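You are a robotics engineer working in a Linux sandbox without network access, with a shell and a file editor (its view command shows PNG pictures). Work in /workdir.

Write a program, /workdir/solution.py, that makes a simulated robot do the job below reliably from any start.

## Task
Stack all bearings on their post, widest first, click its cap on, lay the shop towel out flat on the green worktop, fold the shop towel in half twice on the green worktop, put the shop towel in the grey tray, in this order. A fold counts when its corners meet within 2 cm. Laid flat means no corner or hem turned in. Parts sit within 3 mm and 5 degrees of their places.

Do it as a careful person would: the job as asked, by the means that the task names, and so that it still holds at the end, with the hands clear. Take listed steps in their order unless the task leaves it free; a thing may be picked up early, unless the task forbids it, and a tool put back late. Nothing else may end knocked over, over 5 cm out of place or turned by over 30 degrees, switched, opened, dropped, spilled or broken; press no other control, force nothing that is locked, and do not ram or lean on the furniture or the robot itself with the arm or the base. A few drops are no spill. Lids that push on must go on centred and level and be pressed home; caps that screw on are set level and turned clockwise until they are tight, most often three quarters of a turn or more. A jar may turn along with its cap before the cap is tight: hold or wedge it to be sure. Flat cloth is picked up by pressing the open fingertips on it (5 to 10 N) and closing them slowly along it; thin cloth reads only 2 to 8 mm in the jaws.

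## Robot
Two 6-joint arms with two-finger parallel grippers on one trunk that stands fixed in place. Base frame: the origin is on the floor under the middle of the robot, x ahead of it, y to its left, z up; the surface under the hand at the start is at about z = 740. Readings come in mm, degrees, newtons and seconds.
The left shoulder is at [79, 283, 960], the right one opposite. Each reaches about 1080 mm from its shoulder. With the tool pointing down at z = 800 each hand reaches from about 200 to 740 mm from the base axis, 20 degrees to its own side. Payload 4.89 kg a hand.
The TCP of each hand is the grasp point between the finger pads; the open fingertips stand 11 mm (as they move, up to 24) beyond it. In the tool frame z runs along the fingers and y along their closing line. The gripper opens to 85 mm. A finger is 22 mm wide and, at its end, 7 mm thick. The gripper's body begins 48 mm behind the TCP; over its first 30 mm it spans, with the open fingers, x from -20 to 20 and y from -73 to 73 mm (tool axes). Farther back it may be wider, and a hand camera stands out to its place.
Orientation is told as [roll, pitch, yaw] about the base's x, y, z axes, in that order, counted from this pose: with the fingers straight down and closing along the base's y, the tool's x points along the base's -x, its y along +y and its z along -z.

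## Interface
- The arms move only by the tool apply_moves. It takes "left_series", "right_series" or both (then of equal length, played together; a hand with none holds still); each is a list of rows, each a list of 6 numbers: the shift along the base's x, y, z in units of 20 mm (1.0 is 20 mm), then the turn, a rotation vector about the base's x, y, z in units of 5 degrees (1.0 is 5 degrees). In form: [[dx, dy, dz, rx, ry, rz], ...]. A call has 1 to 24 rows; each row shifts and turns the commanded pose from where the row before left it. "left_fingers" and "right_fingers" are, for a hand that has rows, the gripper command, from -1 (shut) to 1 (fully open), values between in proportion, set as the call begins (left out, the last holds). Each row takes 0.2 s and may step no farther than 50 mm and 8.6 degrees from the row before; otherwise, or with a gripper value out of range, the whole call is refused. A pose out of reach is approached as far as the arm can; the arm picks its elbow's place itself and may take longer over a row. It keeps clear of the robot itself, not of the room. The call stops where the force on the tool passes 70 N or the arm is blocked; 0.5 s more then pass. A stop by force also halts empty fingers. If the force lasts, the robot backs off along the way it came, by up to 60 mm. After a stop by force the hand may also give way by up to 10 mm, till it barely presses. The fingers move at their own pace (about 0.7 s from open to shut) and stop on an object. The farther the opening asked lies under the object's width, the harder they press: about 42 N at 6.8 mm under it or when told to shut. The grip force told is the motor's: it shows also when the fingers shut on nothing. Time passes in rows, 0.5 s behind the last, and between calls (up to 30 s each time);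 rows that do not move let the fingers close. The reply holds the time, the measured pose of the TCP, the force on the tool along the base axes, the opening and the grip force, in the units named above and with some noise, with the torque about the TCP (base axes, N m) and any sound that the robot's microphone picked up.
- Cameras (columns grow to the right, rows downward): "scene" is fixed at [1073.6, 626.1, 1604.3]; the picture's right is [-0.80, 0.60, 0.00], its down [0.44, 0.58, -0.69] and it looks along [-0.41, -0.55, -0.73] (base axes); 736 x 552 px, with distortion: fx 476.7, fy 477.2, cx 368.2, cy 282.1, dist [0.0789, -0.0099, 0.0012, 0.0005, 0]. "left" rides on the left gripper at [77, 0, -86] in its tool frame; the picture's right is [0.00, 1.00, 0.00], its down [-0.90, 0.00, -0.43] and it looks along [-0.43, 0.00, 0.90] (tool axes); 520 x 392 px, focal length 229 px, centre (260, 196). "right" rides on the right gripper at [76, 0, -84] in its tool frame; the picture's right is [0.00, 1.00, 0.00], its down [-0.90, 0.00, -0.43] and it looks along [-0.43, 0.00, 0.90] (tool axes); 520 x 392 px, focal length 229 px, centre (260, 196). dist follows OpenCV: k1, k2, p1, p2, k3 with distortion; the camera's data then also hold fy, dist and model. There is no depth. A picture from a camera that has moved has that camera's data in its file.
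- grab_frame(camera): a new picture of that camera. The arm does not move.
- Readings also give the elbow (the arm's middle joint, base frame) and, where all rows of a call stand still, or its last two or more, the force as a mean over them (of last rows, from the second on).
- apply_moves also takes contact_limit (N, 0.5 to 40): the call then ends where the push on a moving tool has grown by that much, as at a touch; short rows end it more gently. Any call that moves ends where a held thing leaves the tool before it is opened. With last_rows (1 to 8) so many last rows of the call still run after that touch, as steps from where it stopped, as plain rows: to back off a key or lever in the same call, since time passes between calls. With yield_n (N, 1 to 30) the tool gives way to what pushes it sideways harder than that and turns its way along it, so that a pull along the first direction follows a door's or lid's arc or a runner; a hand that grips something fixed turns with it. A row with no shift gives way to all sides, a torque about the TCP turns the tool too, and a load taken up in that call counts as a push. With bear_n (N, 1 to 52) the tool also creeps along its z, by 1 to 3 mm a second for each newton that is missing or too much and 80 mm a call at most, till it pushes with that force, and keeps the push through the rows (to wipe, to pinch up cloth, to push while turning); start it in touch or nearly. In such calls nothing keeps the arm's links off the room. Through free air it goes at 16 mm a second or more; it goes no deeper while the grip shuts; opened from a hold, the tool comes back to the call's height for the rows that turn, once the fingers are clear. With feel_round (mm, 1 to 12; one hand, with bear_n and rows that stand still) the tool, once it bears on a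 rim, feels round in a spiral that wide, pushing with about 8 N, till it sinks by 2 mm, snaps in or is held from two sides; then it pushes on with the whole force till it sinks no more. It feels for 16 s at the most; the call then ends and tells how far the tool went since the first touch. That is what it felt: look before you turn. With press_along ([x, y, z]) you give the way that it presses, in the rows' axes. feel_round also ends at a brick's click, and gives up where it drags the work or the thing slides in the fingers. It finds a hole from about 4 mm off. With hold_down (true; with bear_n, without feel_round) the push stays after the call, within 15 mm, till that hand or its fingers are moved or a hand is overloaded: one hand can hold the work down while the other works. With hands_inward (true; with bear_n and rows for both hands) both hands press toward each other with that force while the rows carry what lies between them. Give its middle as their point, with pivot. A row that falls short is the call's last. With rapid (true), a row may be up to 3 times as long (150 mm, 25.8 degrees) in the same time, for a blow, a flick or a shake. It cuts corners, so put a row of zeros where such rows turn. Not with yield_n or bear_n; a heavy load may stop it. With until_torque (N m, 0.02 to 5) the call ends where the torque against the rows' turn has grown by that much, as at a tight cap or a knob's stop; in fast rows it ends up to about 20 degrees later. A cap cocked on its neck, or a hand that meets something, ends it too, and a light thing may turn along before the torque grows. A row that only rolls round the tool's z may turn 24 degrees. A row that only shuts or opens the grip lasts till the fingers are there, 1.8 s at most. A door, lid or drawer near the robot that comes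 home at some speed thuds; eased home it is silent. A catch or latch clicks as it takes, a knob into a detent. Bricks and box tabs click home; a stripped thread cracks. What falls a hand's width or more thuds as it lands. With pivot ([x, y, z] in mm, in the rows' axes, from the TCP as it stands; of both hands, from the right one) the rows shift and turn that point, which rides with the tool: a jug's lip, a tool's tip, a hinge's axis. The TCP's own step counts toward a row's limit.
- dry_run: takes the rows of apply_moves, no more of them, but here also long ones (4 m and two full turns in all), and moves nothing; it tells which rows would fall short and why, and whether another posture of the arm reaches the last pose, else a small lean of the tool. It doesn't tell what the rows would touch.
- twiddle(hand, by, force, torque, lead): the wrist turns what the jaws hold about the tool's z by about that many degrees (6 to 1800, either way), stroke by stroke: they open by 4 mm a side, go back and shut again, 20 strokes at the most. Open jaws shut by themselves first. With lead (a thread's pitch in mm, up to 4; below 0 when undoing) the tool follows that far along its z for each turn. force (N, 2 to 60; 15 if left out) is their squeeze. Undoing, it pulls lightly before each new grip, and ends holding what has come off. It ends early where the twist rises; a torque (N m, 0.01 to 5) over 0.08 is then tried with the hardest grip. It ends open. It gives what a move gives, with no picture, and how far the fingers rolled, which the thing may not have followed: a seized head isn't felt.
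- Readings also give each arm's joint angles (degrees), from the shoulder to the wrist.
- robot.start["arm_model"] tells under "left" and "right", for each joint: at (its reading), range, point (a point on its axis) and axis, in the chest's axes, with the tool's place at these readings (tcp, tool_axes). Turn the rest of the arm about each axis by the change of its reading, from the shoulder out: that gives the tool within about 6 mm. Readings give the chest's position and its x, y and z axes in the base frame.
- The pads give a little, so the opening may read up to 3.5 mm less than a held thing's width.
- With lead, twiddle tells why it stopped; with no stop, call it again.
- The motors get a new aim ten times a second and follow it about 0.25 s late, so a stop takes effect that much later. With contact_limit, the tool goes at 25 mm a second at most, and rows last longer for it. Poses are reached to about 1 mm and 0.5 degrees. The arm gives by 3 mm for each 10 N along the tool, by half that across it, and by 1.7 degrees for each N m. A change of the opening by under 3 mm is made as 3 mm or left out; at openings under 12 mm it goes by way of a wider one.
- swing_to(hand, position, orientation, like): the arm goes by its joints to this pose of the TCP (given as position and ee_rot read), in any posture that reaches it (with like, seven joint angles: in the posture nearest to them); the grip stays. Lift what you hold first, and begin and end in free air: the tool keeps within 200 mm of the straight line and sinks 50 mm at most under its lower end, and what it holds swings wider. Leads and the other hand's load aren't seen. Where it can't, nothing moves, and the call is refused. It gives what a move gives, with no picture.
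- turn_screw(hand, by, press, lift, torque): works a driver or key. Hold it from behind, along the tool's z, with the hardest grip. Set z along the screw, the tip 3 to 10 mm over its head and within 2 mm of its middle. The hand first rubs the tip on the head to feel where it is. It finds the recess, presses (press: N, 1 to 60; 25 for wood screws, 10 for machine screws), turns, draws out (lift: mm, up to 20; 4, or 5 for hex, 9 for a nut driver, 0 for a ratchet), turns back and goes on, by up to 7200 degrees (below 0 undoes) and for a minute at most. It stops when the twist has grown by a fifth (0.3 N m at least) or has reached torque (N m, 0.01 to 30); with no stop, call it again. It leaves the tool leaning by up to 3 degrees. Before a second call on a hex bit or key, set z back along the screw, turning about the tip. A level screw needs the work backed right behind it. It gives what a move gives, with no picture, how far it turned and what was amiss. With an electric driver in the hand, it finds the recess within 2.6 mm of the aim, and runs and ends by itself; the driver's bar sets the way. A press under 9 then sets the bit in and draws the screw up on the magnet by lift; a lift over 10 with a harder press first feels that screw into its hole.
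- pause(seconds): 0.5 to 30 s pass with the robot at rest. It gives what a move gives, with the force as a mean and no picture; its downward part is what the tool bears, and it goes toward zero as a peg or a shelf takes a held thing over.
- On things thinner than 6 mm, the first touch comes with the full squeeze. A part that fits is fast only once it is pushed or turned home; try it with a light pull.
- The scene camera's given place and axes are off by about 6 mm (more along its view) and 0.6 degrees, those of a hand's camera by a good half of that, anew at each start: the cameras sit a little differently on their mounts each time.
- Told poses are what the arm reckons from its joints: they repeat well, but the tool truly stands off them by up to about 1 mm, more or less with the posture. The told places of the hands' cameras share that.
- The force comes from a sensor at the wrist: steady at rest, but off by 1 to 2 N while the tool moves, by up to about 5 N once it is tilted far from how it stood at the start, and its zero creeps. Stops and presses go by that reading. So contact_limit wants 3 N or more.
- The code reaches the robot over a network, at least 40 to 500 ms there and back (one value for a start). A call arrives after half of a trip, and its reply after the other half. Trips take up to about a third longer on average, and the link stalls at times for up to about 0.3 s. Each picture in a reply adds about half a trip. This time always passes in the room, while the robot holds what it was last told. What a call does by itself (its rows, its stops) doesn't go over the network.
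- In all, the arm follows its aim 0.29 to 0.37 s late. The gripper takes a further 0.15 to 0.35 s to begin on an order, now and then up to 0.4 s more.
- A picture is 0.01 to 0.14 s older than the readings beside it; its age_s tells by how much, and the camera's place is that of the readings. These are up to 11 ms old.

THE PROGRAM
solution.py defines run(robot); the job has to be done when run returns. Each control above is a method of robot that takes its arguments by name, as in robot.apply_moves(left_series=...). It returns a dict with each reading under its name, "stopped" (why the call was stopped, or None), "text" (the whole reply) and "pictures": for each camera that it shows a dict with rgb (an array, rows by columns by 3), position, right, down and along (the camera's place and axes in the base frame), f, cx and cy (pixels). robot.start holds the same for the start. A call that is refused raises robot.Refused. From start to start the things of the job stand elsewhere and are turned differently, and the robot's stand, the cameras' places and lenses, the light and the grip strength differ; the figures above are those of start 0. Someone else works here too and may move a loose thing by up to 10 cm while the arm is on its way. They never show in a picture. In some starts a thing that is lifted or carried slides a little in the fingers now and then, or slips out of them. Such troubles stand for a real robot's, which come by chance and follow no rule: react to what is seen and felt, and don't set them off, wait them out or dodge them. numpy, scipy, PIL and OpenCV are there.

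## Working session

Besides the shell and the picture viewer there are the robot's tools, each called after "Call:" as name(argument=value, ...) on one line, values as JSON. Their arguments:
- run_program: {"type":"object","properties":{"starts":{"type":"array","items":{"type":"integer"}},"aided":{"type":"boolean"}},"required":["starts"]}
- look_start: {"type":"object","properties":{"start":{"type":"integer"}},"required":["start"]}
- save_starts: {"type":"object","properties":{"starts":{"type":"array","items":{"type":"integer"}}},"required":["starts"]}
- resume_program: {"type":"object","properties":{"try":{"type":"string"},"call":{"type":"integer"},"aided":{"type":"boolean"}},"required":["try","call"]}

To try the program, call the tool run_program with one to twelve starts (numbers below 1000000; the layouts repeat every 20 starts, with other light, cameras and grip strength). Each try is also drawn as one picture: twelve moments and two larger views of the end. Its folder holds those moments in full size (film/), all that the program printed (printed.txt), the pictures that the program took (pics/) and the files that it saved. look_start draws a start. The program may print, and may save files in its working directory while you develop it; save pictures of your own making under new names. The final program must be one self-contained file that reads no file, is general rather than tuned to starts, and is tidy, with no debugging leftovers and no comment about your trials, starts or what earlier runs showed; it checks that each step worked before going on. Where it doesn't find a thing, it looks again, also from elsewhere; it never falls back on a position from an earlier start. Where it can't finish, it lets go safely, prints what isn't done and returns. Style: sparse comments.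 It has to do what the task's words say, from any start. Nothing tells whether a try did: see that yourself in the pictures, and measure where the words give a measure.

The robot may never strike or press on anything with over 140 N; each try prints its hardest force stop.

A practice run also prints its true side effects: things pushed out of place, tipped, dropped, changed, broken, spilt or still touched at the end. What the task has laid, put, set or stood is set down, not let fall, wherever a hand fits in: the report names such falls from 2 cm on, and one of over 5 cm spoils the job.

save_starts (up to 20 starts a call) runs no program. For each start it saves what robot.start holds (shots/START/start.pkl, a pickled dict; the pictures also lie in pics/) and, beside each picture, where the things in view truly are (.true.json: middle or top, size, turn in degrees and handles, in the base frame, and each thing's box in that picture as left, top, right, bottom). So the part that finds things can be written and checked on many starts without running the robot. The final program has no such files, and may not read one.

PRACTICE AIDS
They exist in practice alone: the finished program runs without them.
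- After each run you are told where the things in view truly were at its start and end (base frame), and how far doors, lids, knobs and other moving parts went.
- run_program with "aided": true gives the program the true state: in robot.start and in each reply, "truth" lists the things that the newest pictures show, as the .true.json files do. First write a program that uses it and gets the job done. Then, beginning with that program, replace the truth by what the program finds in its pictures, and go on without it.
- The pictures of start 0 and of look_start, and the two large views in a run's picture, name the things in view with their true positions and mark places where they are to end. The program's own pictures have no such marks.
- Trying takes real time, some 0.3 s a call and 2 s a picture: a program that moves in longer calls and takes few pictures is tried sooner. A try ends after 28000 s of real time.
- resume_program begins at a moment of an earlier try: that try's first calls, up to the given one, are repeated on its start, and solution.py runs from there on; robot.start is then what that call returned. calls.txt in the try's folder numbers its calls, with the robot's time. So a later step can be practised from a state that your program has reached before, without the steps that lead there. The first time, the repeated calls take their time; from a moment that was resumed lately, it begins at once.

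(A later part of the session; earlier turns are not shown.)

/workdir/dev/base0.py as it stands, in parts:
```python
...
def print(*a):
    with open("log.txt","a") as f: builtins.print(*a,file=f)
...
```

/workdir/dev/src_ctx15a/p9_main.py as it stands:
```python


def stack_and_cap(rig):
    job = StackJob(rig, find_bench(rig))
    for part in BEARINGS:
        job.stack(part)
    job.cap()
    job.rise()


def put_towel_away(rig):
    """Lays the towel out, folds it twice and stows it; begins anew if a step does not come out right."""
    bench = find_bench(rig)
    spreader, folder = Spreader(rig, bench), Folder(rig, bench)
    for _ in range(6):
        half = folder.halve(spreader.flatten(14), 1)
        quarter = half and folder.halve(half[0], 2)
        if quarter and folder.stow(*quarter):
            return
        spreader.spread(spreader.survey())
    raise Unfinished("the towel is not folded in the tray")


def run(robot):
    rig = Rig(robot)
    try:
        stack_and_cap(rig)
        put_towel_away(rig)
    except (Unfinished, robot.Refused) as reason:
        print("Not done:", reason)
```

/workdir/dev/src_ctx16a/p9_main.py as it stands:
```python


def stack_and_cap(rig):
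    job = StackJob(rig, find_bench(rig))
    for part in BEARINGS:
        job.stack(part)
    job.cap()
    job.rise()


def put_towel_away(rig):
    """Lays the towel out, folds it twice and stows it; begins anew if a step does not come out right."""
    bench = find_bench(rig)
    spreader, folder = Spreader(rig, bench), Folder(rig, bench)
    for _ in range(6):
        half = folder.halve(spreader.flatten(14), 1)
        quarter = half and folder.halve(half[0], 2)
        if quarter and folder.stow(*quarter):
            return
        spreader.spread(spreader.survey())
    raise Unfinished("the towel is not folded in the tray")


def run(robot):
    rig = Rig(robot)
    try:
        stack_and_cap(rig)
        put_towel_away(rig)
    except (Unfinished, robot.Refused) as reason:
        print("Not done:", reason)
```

```bash
cd /workdir; cat > dev/t_bias3.py <<'E'
import re,sys,glob,numpy as np,json
np.set_printoptions(precision=0,suppress=True,linewidth=200)
def corners(l): return np.array(json.loads(re.search(r'\[\[.*\]\]',l).group(0)),float)
rows=[]
for run in sorted(glob.glob('runs/04[01]_*'))+sorted(glob.glob('runs/036_*')):
    L=[l for l in open(run+'/log.txt').read().split('\n') if not l.startswith('      mv')]
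    for k in [i for i,l in enumerate(L) if l.startswith('GAPS fold1')]:
        h=[i for i in range(k) if L[i].startswith('fold 1')][-1]
        last=lambda tag,a,b: corners([l for l in L[a:b] if l.startswith('   TRUE '+tag)][-1])
        try:
            C0=corners([l for l in L[h:k] if l.startswith('   TRUE seen')][0]); m=np.argsort(-C0[:,0])[:2]; m=m[np.argsort(-C0[m,1])]
            P,R,S=last('pinched',h,k),last('released',h,k),last('survey',h,k)
        except Exception as e: continue
        op=[l for l in L[h:k] if l.startswith('   tips')][-1]; op=re.search(r'\] ([\d.]+) ([\d.]+) \[',op).groups()
        sv=[l for l in L[h:k] if l.startswith('survey')][-1]; bl=np.array(re.findall(r'\[(.*?)\]',sv)[1].split(),float)
        turn=[l for l in L[k:] if l.startswith('HALF')][0].split()[-1]
        for j in (0,1):
            rows.append((m[j]%2, C0[m[j],2], f"{run[5:]:14s} turn {turn:>3s} {'LR'[j]} id {m[j]} before {C0[m[j],2]-740:3.0f} pinched {P[m[j],2]-740:3.0f} op {op[j]} rel {R[m[j],2]-740:3.0f} end {S[m[j],2]-740:3.0f} blunt {bl[1-j]}"))
for r in sorted(rows): print(r[2])
E
python dev/t_bias3.py
```

```text
036_start76    turn -90 R id 0 before   1 pinched  10 op 2.4 rel  13 end   7 blunt 6.5
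036_start78    turn  90 L id 2 before   1 pinched  10 op 2.5 rel  14 end  11 blunt 2.4
036_start83    turn -90 R id 2 before   1 pinched  10 op 2.3 rel  19 end  13 blunt 6.4
036_start86    turn -90 R id 0 before   1 pinched  10 op 2.0 rel  11 end   3 blunt 6.7
040_start102   turn -90 R id 0 before   1 pinched  10 op 2.3 rel   5 end   3 blunt 9.9
040_start105   turn  90 L id 0 before   1 pinched  10 op 2.4 rel  23 end   6 blunt 4.6
040_start93    turn  90 L id 0 before   1 pinched  10 op 2.7 rel  22 end   9 blunt 4.6
040_start99    turn  90 L id 2 before   1 pinched  10 op 2.1 rel  15 end   6 blunt 13.9
041_start118   turn  90 L id 0 before   1 pinched  11 op 2.9 rel   9 end   8 blunt 4.4
041_start110   turn -90 R id 0 before   2 pinched  11 op 1.7 rel   3 end   3 blunt 5.6
041_start113   turn  90 L id 0 before   2 pinched  13 op 1.6 rel  11 end   2 blunt 4.9
036_start80    turn  90 R id 0 before   4 pinched  17 op 2.1 rel  10 end   3 blunt 5.1
041_start122   turn -90 R id 0 before   4 pinched  16 op 1.6 rel   4 end   2 blunt 4.0
041_start108   turn -90 R id 0 before   5 pinched  25 op 1.6 rel   2 end   2 blunt 5.8
041_start119   turn -90 R id 2 before   5 pinched  26 op 1.6 rel  13 end   9 blunt 11.7
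036_start77    turn  90 L id 2 before   6 pinched  22 op 2.0 rel  23 end   6 blunt 6.6
040_start103   turn  90 L id 0 before   6 pinched  24 op 2.0 rel   1 end   1 blunt 6.1
040_start87    turn -90 R id 0 before   6 pinched  22 op 1.5 rel   3 end   3 blunt 8.5
040_start97    turn  90 L id 0 before   6 pinched  23 op 1.7 rel   9 end   8 blunt 5.2
041_start111   turn -90 R id 2 before   6 pinched  26 op 1.6 rel  10 end   8 blunt 6.5
040_start91    turn  90 L id 2 before   7 pinched  22 op 2.0 rel   3 end   3 blunt 5.4
041_start109   turn  90 L id 0 before   7 pinched  25 op 2.1 rel   7 end   4 blunt 9.6
041_start112   turn  90 L id 0 before   7 pinched  17 op 2.0 rel  17 end  11 blunt 0.8
041_start117   turn -90 R id 0 before   7 pinched  25 op 2.0 rel   2 end   2 blunt 5.2
036_start81    turn -90 R id 0 before   8 pinched  21 op 1.9 rel  14 end  10 blunt 5.6
036_start85    turn -90 R id 0 before   8 pinched  26 op 1.9 rel   2 end   2 blunt 3.7
041_start106   turn  90 L id 0 before   8 pinched  25 op 1.9 rel   3 end   3 blunt 6.1
041_start125   turn -90 R id 0 before   8 pinched  26 op 1.6 rel   3 end   2 blunt 8.4
040_start95    turn -90 R id 0 before   9 pinched  25 op 1.5 rel   2 end   3 blunt 4.5
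041_start106   turn  90 R id 3 before   1 pinched  11 op 2.7 rel  17 end   9 blunt 10.0
041_start113   turn  90 R id 3 before   1 pinched  14 op 2.7 rel  15 end  12 blunt 5.8
036_start83    turn -90 L id 1 before   4 pinched  17 op 2.3 rel  11 end   3 blunt 6.4
040_start93    turn  90 R id 3 before   4 pinched  15 op 2.3 rel  15 end  11 blunt 3.1
040_start105   turn  90 R id 3 before   6 pinched  17 op 2.4 rel  15 end  10 blunt 4.4
041_start118   turn  90 R id 3 before   6 pinched  23 op 1.7 rel  10 end  11 blunt 7.5
040_start87    turn -90 L id 3 before   7 pinched  41 op 1.5 rel   7 end   8 blunt 4.2
041_start112   turn  90 R id 1 before   8 pinched  19 op 2.0 rel  14 end  10 blunt 2.1
036_start78    turn  90 R id 3 before  10 pinched  20 op 2.9 rel  17 end   9 blunt 3.9
040_start102   turn -90 L id 3 before  10 pinched  22 op 2.7 rel  14 end   6 blunt 10.7
040_start91    turn  90 R id 3 before  10 pinched  25 op 2.4 rel   5 end   2 blunt 6.3
041_start108   turn -90 L id 3 before  10 pinched  21 op 2.9 rel  16 end   8 blunt 8.5
036_start80    turn  90 L id 3 before  11 pinched  18 op 2.1 rel   2 end   2 blunt 0.0
040_start99    turn  90 R id 3 before  12 pinched  30 op 1.6 rel   7 end   7 blunt 3.2
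041_start117   turn -90 L id 3 before  13 pinched  30 op 2.0 rel   5 end   4 blunt 3.9
036_start85    turn -90 L id 3 before  14 pinched  31 op 1.5 rel   7 end   7 blunt 4.1
040_start97    turn  90 R id 1 before  14 pinched  31 op 2.1 rel   4 end   4 blunt 5.9
041_start109   turn  90 R id 1 before  14 pinched  28 op 1.8 rel   6 end   3 blunt 6.4
041_start110   turn -90 L id 3 before  14 pinched  29 op 1.7 rel   3 end   3 blunt 2.0
041_start122   turn -90 L id 3 before  14 pinched  29 op 1.9 rel   2 end   1 blunt 3.6
040_start103   turn  90 R id 1 before  15 pinched  29 op 2.0 rel   1 end   1 blunt 9.7
041_start111   turn -90 L id 1 before  15 pinched  29 op 2.0 rel   3 end   1 blunt 6.7
036_start86    turn -90 L id 3 before  17 pinched  29 op 1.6 rel   4 end   1 blunt 7.9
041_start125   turn -90 L id 3 before  17 pinched  31 op 1.6 rel   2 end   1 blunt 6.8
036_start77    turn  90 R id 3 before  18 pinched  31 op 2.0 rel   2 end   2 blunt 6.9
041_start119   turn -90 L id 1 before  18 pinched  30 op 1.6 rel   6 end   4 blunt 7.5
036_start76    turn -90 L id 3 before  19 pinched  35 op 1.7 rel   2 end   2 blunt 4.2
036_start81    turn -90 L id 3 before  19 pinched  32 op 1.6 rel   1 end   1 blunt 4.5
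040_start95    turn -90 L id 3 before  21 pinched  34 op 1.5 rel   3 end   1 blunt 5.9
```

```bash
cd /workdir; cat src/p5_cloth.py
```

```text
TOWEL = 400.0
CHECK = 50.0
STRIPE = 5.0


def cloth_mask(plan):
    """The largest patch of red checks, with the pale stripes along its hems."""
    red, yellow, light = chroma(plan.rgb)
    core = morph((red > 0.075) & (yellow < 0.55 * red) & plan.seen, cv2.MORPH_OPEN, 5)
    core = ndimage.binary_fill_holes(largest(morph(core, cv2.MORPH_CLOSE, 17)))
    if not core.any():
        return core
    rim = morph(core, cv2.MORPH_DILATE, 13) & (red > -0.005) & (yellow < np.maximum(0.085, 0.8 * red)) & plan.seen
    rim &= (red > 0.03) | (light > np.median(light[core]))
    return ndimage.binary_fill_holes(largest(morph(core | rim, cv2.MORPH_OPEN, 3)))


class Cloth:
    """The towel's outline in a plan, and the corners that lie free on the worktop."""

    def __init__(self, plan):
        self.plan, self.mask = plan, cloth_mask(plan)
        self.found = self.whole = self.mask.sum() > 0.04 * TOWEL ** 2
        if not self.found:
            return
        self.whole = plan.seen[morph(self.mask, cv2.MORPH_DILATE, 7)].all() and not (
            self.mask[[0, -1]].any() or self.mask[:, [0, -1]].any())
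        self.points = plan.place(np.argwhere(self.mask))
        self.centre = self.points.mean(0)
        self.cover = len(self.points) / TOWEL ** 2
        self.box = rectangle(plan.outline(self.mask))
        self.fill = len(self.points) / self.box.sides.prod()
        self.edge = self.evenly(plan.outline(self.mask))
        self.stripes = self.paleness()
        self.corners = self.free_corners()
        self.frame = [self.box_corner(*signs) for signs in ((-1, -1), (-1, 1), (1, 1), (1, -1))]
        self.sides = [norm(a.tip - b.tip) for a, b in zip(self.frame, self.frame[1:] + self.frame[:1])]

    def paleness(self):
        """A mix of red and green in which towel and worktop are equally dark and the stripes stand out."""
        rgb = cv2.GaussianBlur(self.plan.rgb, (0, 0), 0.8)
        beside = morph(self.mask, cv2.MORPH_DILATE, 25) & ~self.mask & self.plan.seen
        contrast = np.median(rgb[self.mask], 0) - np.median(rgb[beside], 0)
        mix = np.clip(contrast[0] / max(-contrast[1], 1.0), 1.0, 4.0)
        return np.log(rgb[..., 0] + mix * rgb[..., 1] + 20)

    @staticmethod
    def evenly(outline):
        """The outline smoothed, anticlockwise, one point a millimetre."""
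        if cv2.contourArea(outline.astype(np.float32), True) < 0:
            outline = outline[::-1]
        outline = ndimage.gaussian_filter1d(outline, 1.2, axis=0, mode="wrap")
        closed = np.vstack([outline, outline[:1]])
        run = np.r_[0, np.cumsum(np.linalg.norm(np.diff(closed, axis=0), axis=1))]
        at = np.arange(0, run[-1], 1.0)
        return np.stack([np.interp(at, run, closed[:, k]) for k in (0, 1)], 1)

    def around(self, point, radius=35):
        """The way into the cloth from a point of its outline, and the share of cloth about it."""
        near = self.points[np.linalg.norm(self.points - point, axis=1) < radius]
        return unit(near.mean(0) - point), len(near) / (np.pi * radius ** 2)

    def box_corner(self, *signs):
        """Where the two hems near a corner of the box would meet, and how far the cloth falls short of it."""
        inward = -np.array(signs)[:, None] * self.box.axes
        rough = self.box.centre - self.box.sides / 2 @ inward
        local = (self.edge - rough) @ inward.T
        lines = []
        for k in (0, 1):
            hem = self.edge[(local[:, k] > 38) & (local[:, k] < 140) & (local[:, 1 - k] < np.minimum(local[:, k], 50))]
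            if len(hem) < 40:
                return Item(tip=rough, hems=inward, inward=unit(inward.sum(0)), end=rough, blunt=np.inf)
            line = cv2.fitLine(hem.astype(np.float32), cv2.DIST_L1, 0, 0.01, 0.01).ravel().astype(float)
            lines.append((line[2:], line[:2] * np.sign(line[:2] @ inward[k])))
        (a, u), (b, v) = lines
        tip = a + u * np.linalg.lstsq(np.c_[u, -v], b - a, rcond=None)[0][0]
        end = self.edge[np.linalg.norm(self.edge - tip, axis=1).argmin()]
        blunt = norm(end - tip) * (self.plan.values(self.mask * 1.0, tip[None])[0] < 0.5)
        return Item(tip=tip, hems=np.array([u, v]), inward=unit(u + v), end=end, blunt=blunt)

    def free_corners(self):
        edge, n = self.edge, len(self.edge)
        ahead, behind = np.roll(edge, -25, 0) - edge, np.roll(edge, 25, 0) - edge
        angle = (np.degrees(np.arctan2(behind[:, 1], behind[:, 0]) - np.arctan2(ahead[:, 1], ahead[:, 0]))) % 360
        corners = []
        for k in np.flatnonzero((angle == ndimage.minimum_filter1d(angle, 31, mode="wrap")) & (angle < 125)):
            lines, bent = [], 0.0
            for way in (1, -1):
                arm = edge[(k + way * np.arange(6, 38)) % n]
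                along = np.linalg.svd(arm - arm.mean(0))[2][0]
                along = along * np.sign(along @ (arm[-1] - arm[0]))
                lines.append((arm.mean(0), along))
                bent = max(bent, float(np.std((arm - arm.mean(0)) @ perp(along))))
            (a, u), (b, v) = lines
            skew = abs(np.degrees(np.arcsin(np.clip(u @ v, -1, 1))))
            if skew > 28 or bent > 2.5:
                continue
            tip = a + u * np.linalg.solve(np.c_[u, -v], b - a)[0]
            blunt = norm(tip - edge[k])
            match, lined = self.pattern(tip, u, v)
            quality = match - 0.008 * skew - 0.08 * bent - 0.03 * max(0.0, blunt - 3)
            corners.append(Item(tip=tip, hems=(u, v), inward=unit(u + v), kind=sum(lined) % 2, quality=quality))
        return sorted(corners, key=lambda c: -c.quality)

    def pattern(self, tip, u, v):
        """How well the checks fit a true corner here, and which of its hems carry a stripe."""
        s = np.arange(1.5, 64.0)
        patch = tip + s[:, None, None] * u + s[None, :, None] * v
        valid = self.plan.values(self.mask.astype(np.float32), patch) > 0.99
        if valid.mean() < 0.5:
            return 0.0, (0, 0)
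        seen = self.plan.values(self.stripes, patch)
        seen = seen - ndimage.gaussian_filter(seen * valid, 9) / (ndimage.gaussian_filter(valid * 1.0, 9) + 1e-6)
        seen = seen[valid] - seen[valid].mean()
        best = (0.0, (0, 0))
        for lined in itertools.product((0, 1), repeat=2):
            for slack in itertools.product((-2.0, 0.0, 2.0), repeat=2):
                bands = []
                for has, off in zip(lined, slack):
                    middles = (STRIPE / 2 + 0.5, CHECK + 2 + off) if has else (CHECK - 1 + off,)
                    bands.append(sum(np.exp(-0.5 * ((s - m) / 2.6) ** 2) for m in middles))
                model = np.maximum(bands[0][:, None], bands[1][None, :])[valid]
                best = max(best, (float(unit(model - model.mean()) @ unit(seen)), lined))
        return best

    def first_kind(self):
        """The kind of the frame's first corner: 1 if just one of its hems carries a stripe. Kinds alternate all round."""
        fits = [self.pattern(corner.tip, *corner.hems) for corner in self.frame]
        return int(sum(match ** 3 * (-1) ** (sum(lined) + k) for k, (match, lined) in enumerate(fits)) < 0)

    def margin(self):
        """The least width of the checks along the hems; it is small where a hem is turned in."""
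        widths, depths = [], np.arange(22.0, 62)
        for a, b in zip(self.frame, self.frame[1:] + self.frame[:1]):
            along = unit(b.tip - a.tip)
            inward = perp(along) * np.sign(perp(along) @ a.inward)
            rays = a.tip + np.arange(40, norm(b.tip - a.tip) - 40, 3)[:, None, None] * along + np.arange(-30, 50)[:, None] * inward
            hem = rays[np.arange(len(rays)), (self.plan.values(self.mask * 1.0, rays) > 0.5).argmax(1)]
            pale = self.plan.values(self.stripes, hem[:, None] + depths[:, None] * inward)
            widths.append(depths[ndimage.median_filter(pale, (13, 1)).argmax(1)].min())
        return min(widths)

    def top_end(self, corner):
        """How far the uppermost layer ends from a corner of the outline, along each hem."""
        ends = [[stripe_offset(view, corner, self.plan.z, hem, 6) for view in self.plan.views[:2]] for hem in (0, 1)]
        return np.array([min((abs(end) for end in seen if end is not None), default=0.0) for seen in ends])

    def misfit(self, corner):
        """How far apart the layers end at a corner; a side longer than half the towel hides a layer that is short."""
        hidden = (2 * self.box.sides - TOWEL - 5) * (self.box.sides < 0.75 * TOWEL)
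        dbg("   misfit", self.top_end(corner), self.box.sides, corner.blunt)
        return max(norm(np.maximum(self.top_end(corner), hidden)), 1.25 * corner.blunt)


def corner_seen(view, corner, z):
    """A corner of the towel as a near view shows its hems, or None if there is none close to where it is expected."""
    plan = Plan([view], corner.tip - 110, corner.tip + 110, z)
    mask, steps, shift = cloth_mask(plan) * 1.0, np.arange(-40.0, 40), np.zeros(2)
    for k in (0, 1):
        rays = corner.tip + np.arange(28.0, 70, 2)[:, None, None] * corner.hems[1 - k] + steps[:, None] * corner.hems[k]
        inside, seen = plan.values(mask, rays) > 0.5, plan.values(plan.seen * 1.0, rays) > 0.99
        first = inside.argmax(1)
        clear = (first > 4) & seen[np.arange(len(first)), first - 4]
        shift[k] = np.median(steps[first[clear]]) - 0.5 if clear.sum() > 4 else np.nan
    if np.isnan(shift).all():
        return None
    return Item(**{**vars(corner), "tip": corner.tip + np.nan_to_num(shift) @ corner.hems, "shift": shift})


def corner_grid(corner, along, across, z):
    """Points on a level, at distances from a corner along its first and its second hem."""
    xy = corner.tip + along[:, None, None] * corner.hems[0] + across[:, None] * corner.hems[1]
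    return on_level(xy, z)


def on_level(xy, z):
    return np.dstack([xy, np.full(xy.shape[:2], z)])


def checks_in(rgb):
    red, yellow, _ = chroma(rgb)
    return morph((red > 0.075) & (yellow < 0.55 * red), cv2.MORPH_OPEN, 5)


def left_behind(view, corner, z):
    """Whether cloth still lies where a corner has been lifted."""
    dbg("   behind", checks_in(view.sample(corner_grid(corner, np.arange(5.0, 50), np.arange(-5.0, 75), z))).sum())
    return checks_in(view.sample(corner_grid(corner, np.arange(5.0, 50), np.arange(-5.0, 75), z))).sum() > 200


def tip_offset(view, corner, z):
    """How far along the hems of a corner the outermost tip of cloth lies; the fingers may be close by."""
    steps = np.arange(-36.0, 44, 0.5)
    patch = view.sample(corner_grid(corner, steps, steps, z))
    red, yellow, _ = chroma(patch)
    checks = morph(checks_in(patch), cv2.MORPH_DILATE, 25)
    cells = np.argwhere(largest(checks & morph((red > 0.01) & (yellow < np.maximum(0.085, 0.6 * red)), cv2.MORPH_OPEN, 5)))
    return steps[cells[np.argsort(cells.sum(1))[:40]].min(0)] if len(cells) > 400 else None


def stripe_offset(view, corner, z, hem, expected):
    """How far along one hem of a corner the stripes of the uppermost layer put that layer's end, or None."""
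    offsets, across, fits = np.arange(-24.0, 25) + round(expected), np.arange(24.0, 96, 2), []
    along = np.arange(offsets[0] + CHECK - 12, offsets[-1] + 2 * CHECK + 12)
    for skew in np.linspace(-0.2, 0.2, 11):
        points = corner.tip + (along[:, None] + skew * (across - 40))[..., None] * corner.hems[hem] + across[:, None] * corner.hems[1 - hem]
        green = view.sample(on_level(points, z), view.tones())[..., 1]
        ridge = np.clip(green - np.maximum(np.roll(green, 6, 0), np.roll(green, -6, 0)), -0.05, 0.25)
        fits.append(np.nansum(ridge, 1) / np.maximum(np.isfinite(ridge).sum(1), 12))
    fit = ndimage.gaussian_filter1d(np.array(fits), 1.0, axis=1).max(0)
    first, second = (np.interp(offsets + k * CHECK, along, f) for k, f in ((1, fit), (2, ndimage.maximum_filter1d(fit, 9))))
    best = (first + second + 0.3 * np.interp(offsets + 2 * CHECK - 2, along, fit)).argmax()
    return offsets[best] if first[best] + second[best] > 0.14 else None
```

```bash
cd /workdir; ls src dev; wc -l src/*; cat dev/build.sh; cat dev/dbg.py
```

```text
dev:
base0.py
build.sh
bx.sh
crop.py
dbg.py
exp2.py
exp3.py
exp_common.py
fake.py
layouts.py
lg.sh
load.py
m10.py
m11.py
m12.py
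m13.py
m14.py
m15.py
m20.py
m21.py
m30.py
m40.py
m41.py
m42.py
m43.py
m44.py
m50.py
m51.py
m52.py
m53.py
m54.py
m55.py
m60.py
m61.py
m62.py
m63.py
m64.py
m65.py
m8.py
m9.py
main_exp4.py
mkstate.py
mont.py
mounts.pkl
old2_p6.py
old3_p6.py
old4_p5.py
old4_p6.py
old4_p7.py
old4_p8.py
old_p3.py
old_p5.py
old_p6.py
pics_at.py
rx.sh
smoke.py
smoke2.py
src_ctx10a
src_ctx11a
src_ctx12a
src_ctx13a
src_ctx14a
src_ctx15a
src_ctx16a
src_ctx7
src_ctx8
src_ctx9a
state_032_40.py
state_036_86.py
surv.py
t_after.py
t_bench.py
t_bias.py
t_bias2.py
t_bias3.py
t_blunt.py
t_cal.py
t_cap.py
t_cap112.py
t_cap2.py
t_cap3.py
t_cap4.py
t_cap5.py
t_cap6.py
t_capall.py
t_capnone.py
t_close.py
t_cloth.py
t_corner.py
t_corners.py
t_cq.py
t_draw.py
t_drawpic.py
t_ends.py
t_f2b.py
t_f2pic.py
t_fing.py
t_flatq.py
t_fold2.py
t_fold3.py
t_fold4.py
t_fold5.py
t_frame.py
t_gap.py
t_hem.py
t_kind.py
t_land.py
t_left.py
t_left2.py
t_left3.py
t_lm.py
t_margin.py
t_mask.py
t_meet.py
t_meet1.py
t_moved.py
t_onpost.py
t_onpost2.py
t_open.py
t_open2.py
t_part.py
t_pk.py
t_post138.py
t_ring.py
t_scores.py
t_seal.py
t_seen.py
t_seq.py
t_show.py
t_sm.py
t_smooth.py
t_spot.py
t_stripe.py
t_tab.py
t_tgt.py
t_trace.py
t_tray.py
t_tray2.py
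t_tray3.py
t_via.py
t_wb.py
t_white.py
t_zoom.py

src:
p0_head.py
p1_rig.py
p2_view.py
p3_parts.py
p4_stack.py
p5_cloth.py
p6_towel.py
p7_flat.py
p8_fold.py
p9_main.py
   112 src/p0_head.py
   135 src/p1_rig.py
   204 src/p2_view.py
   314 src/p3_parts.py
   403 src/p4_stack.py
   213 src/p5_cloth.py
   234 src/p6_towel.py
   202 src/p7_flat.py
   250 src/p8_fold.py
    45 src/p9_main.py
  2112 total
#!/bin/bash
# usage: build.sh main.py  (debug build)
cd /workdir; cat dev/dbg.py src/p[0-8]*.py ${1:-src/p9_main.py} > solution.py; python3 -c "import ast;ast.parse(open('solution.py').read())"; date
import builtins, pickle, time
import numpy as _np
_np.set_printoptions(precision=1, suppress=True, linewidth=220)
TRUTH = {}
def dbg(*a):
    with open("log.txt", "a") as f: builtins.print(*[round(float(x), 2) if isinstance(x, (float, _np.floating)) else x for x in a], file=f)
def dbg_if(c, *a):
    if c: dbg(*a)
def dbg_truth(r):
    t = r.get('truth') or []
    if isinstance(t, dict): t = t['things']
    for x in t: TRUTH[x['name']] = x
def dbg_towel(tag=''):
    t = TRUTH.get('shop towel')
    if t: dbg('   TRUE', tag, [[int(v) for v in c] for c in t['own_corners']], t['lies_open'], t['top_z'])
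def dbg_move(rig, rows, fingers, options):
    s = rig.state
    dbg('      mv', s['clock'], len(next(iter(rows.values()))), {k[0]: round(float(v)) for k, v in (fingers or {}).items()} or '', {k: v for k, v in options.items() if k != 'rapid'} or '',
        *[f"|{h[0]} {rig.pose(h)} F{rig.force(h)} o{s[h+'_opening']}/{s[h+'_finger_force']:.0f}" for h in rows], (s['stopped'] or '')[:110], *[f'{k}={v}' for k, v in s.items() if 'sound' in k or 'heard' in k])
_COUNT = {}
def dbg_save(tag, obj):
    _COUNT[tag] = _COUNT.get(tag, -1) + 1
    with open(f'{tag}_{_COUNT[tag]:02d}.pkl', 'wb') as f: pickle.dump((obj, dict(TRUTH)), f)
def dbg_views(tag, views, **extra):
    dbg_save(tag, dict(views=[(v.picture, v.tool, v.opening) for v in views], **extra))
def dbg_image(tag, rgb):
    import cv2
    _COUNT['i' + tag] = _COUNT.get('i' + tag, -1) + 1
    cv2.imwrite(f"{tag}_{_COUNT['i'+tag]:02d}.jpg", _np.clip(rgb, 0, 255).astype('uint8')[..., ::-1])
def draw_cloth(c, marks=(), truth=None):
    import cv2
    v = _np.clip(c.plan.rgb, 0, 255).astype('uint8').copy()
    P = lambda p: tuple(int(round(x)) for x in c.plan.cell(p[:2])[::-1])
    if c.found:
        cv2.polylines(v, [_np.array([P(p) for p in c.edge])], True, (255, 255, 255), 1)
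        for k in c.corners:
            cv2.putText(v, f'{k.quality:.2f}/{k.kind}', P(k.tip + (-6, -30)), 0, 0.7, (255, 255, 0) if k.quality > 0.45 else (0, 0, 0), 2)
        cv2.putText(v, f'{c.cover:.2f} {c.box.sides[0]:.0f}x{c.box.sides[1]:.0f}', (5, v.shape[0] - 10), 0, 0.8, (255, 255, 0), 2)
    t = truth or TRUTH.get('shop towel')
    if t:
        for i, p in enumerate(t['own_corners']): cv2.circle(v, P(p), 7, (0, 255, 255) if i % 2 else (255, 0, 255), 2)
    for p in marks: cv2.circle(v, P(p), 6, (0, 0, 255), -1)
    return v
def dbg_cloth(c, marks=()):
    dbg_image('cloth', draw_cloth(c, marks))
def dbg_peek(rig, tag):
    if 'truth' in rig.robot.start:
        dbg_truth(rig.robot.grab_frame(camera='scene')); dbg_towel(tag)
def dbg_corners(rig, tag):
    if 'truth' in rig.robot.start:
        for cam in ('right', 'left', 'scene'):
            r = rig.robot.grab_frame(camera=cam); dbg_truth(r)
            t = r.get('truth') or []
            if any(x['name'] == 'shop towel' for x in (t['things'] if isinstance(t, dict) else t)): break
        dbg_towel(tag)
        return _np.array(TRUTH['shop towel']['own_corners'])[:, :2]
def dbg_gaps(tag):
    t = TRUTH.get('shop towel')
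    if t:
        C = _np.array(t["own_corners"])
        dbg('GAPS', tag, _np.sort([_np.linalg.norm(C[i] - C[j]) for i in range(4) for j in range(i)]).round(), t['lies_open'])
def dbg_fit(tag, f, *a):
    t = TRUTH.get(f.part.name if f.part.name != 'cap' else 'keeper cap')
    c = (f.top + f.foot) / 2
    dbg('   FIT', tag, f.part.name[:5], 'n%02d' % _COUNT.get('look', -1), c, 'tilt', round(slant(f.normal)), 'score', getattr(f, 'score', 0.0), *(('err', c - t['centre'], 'ttilt', t.get('tilt')) if t else ()), *a)
```

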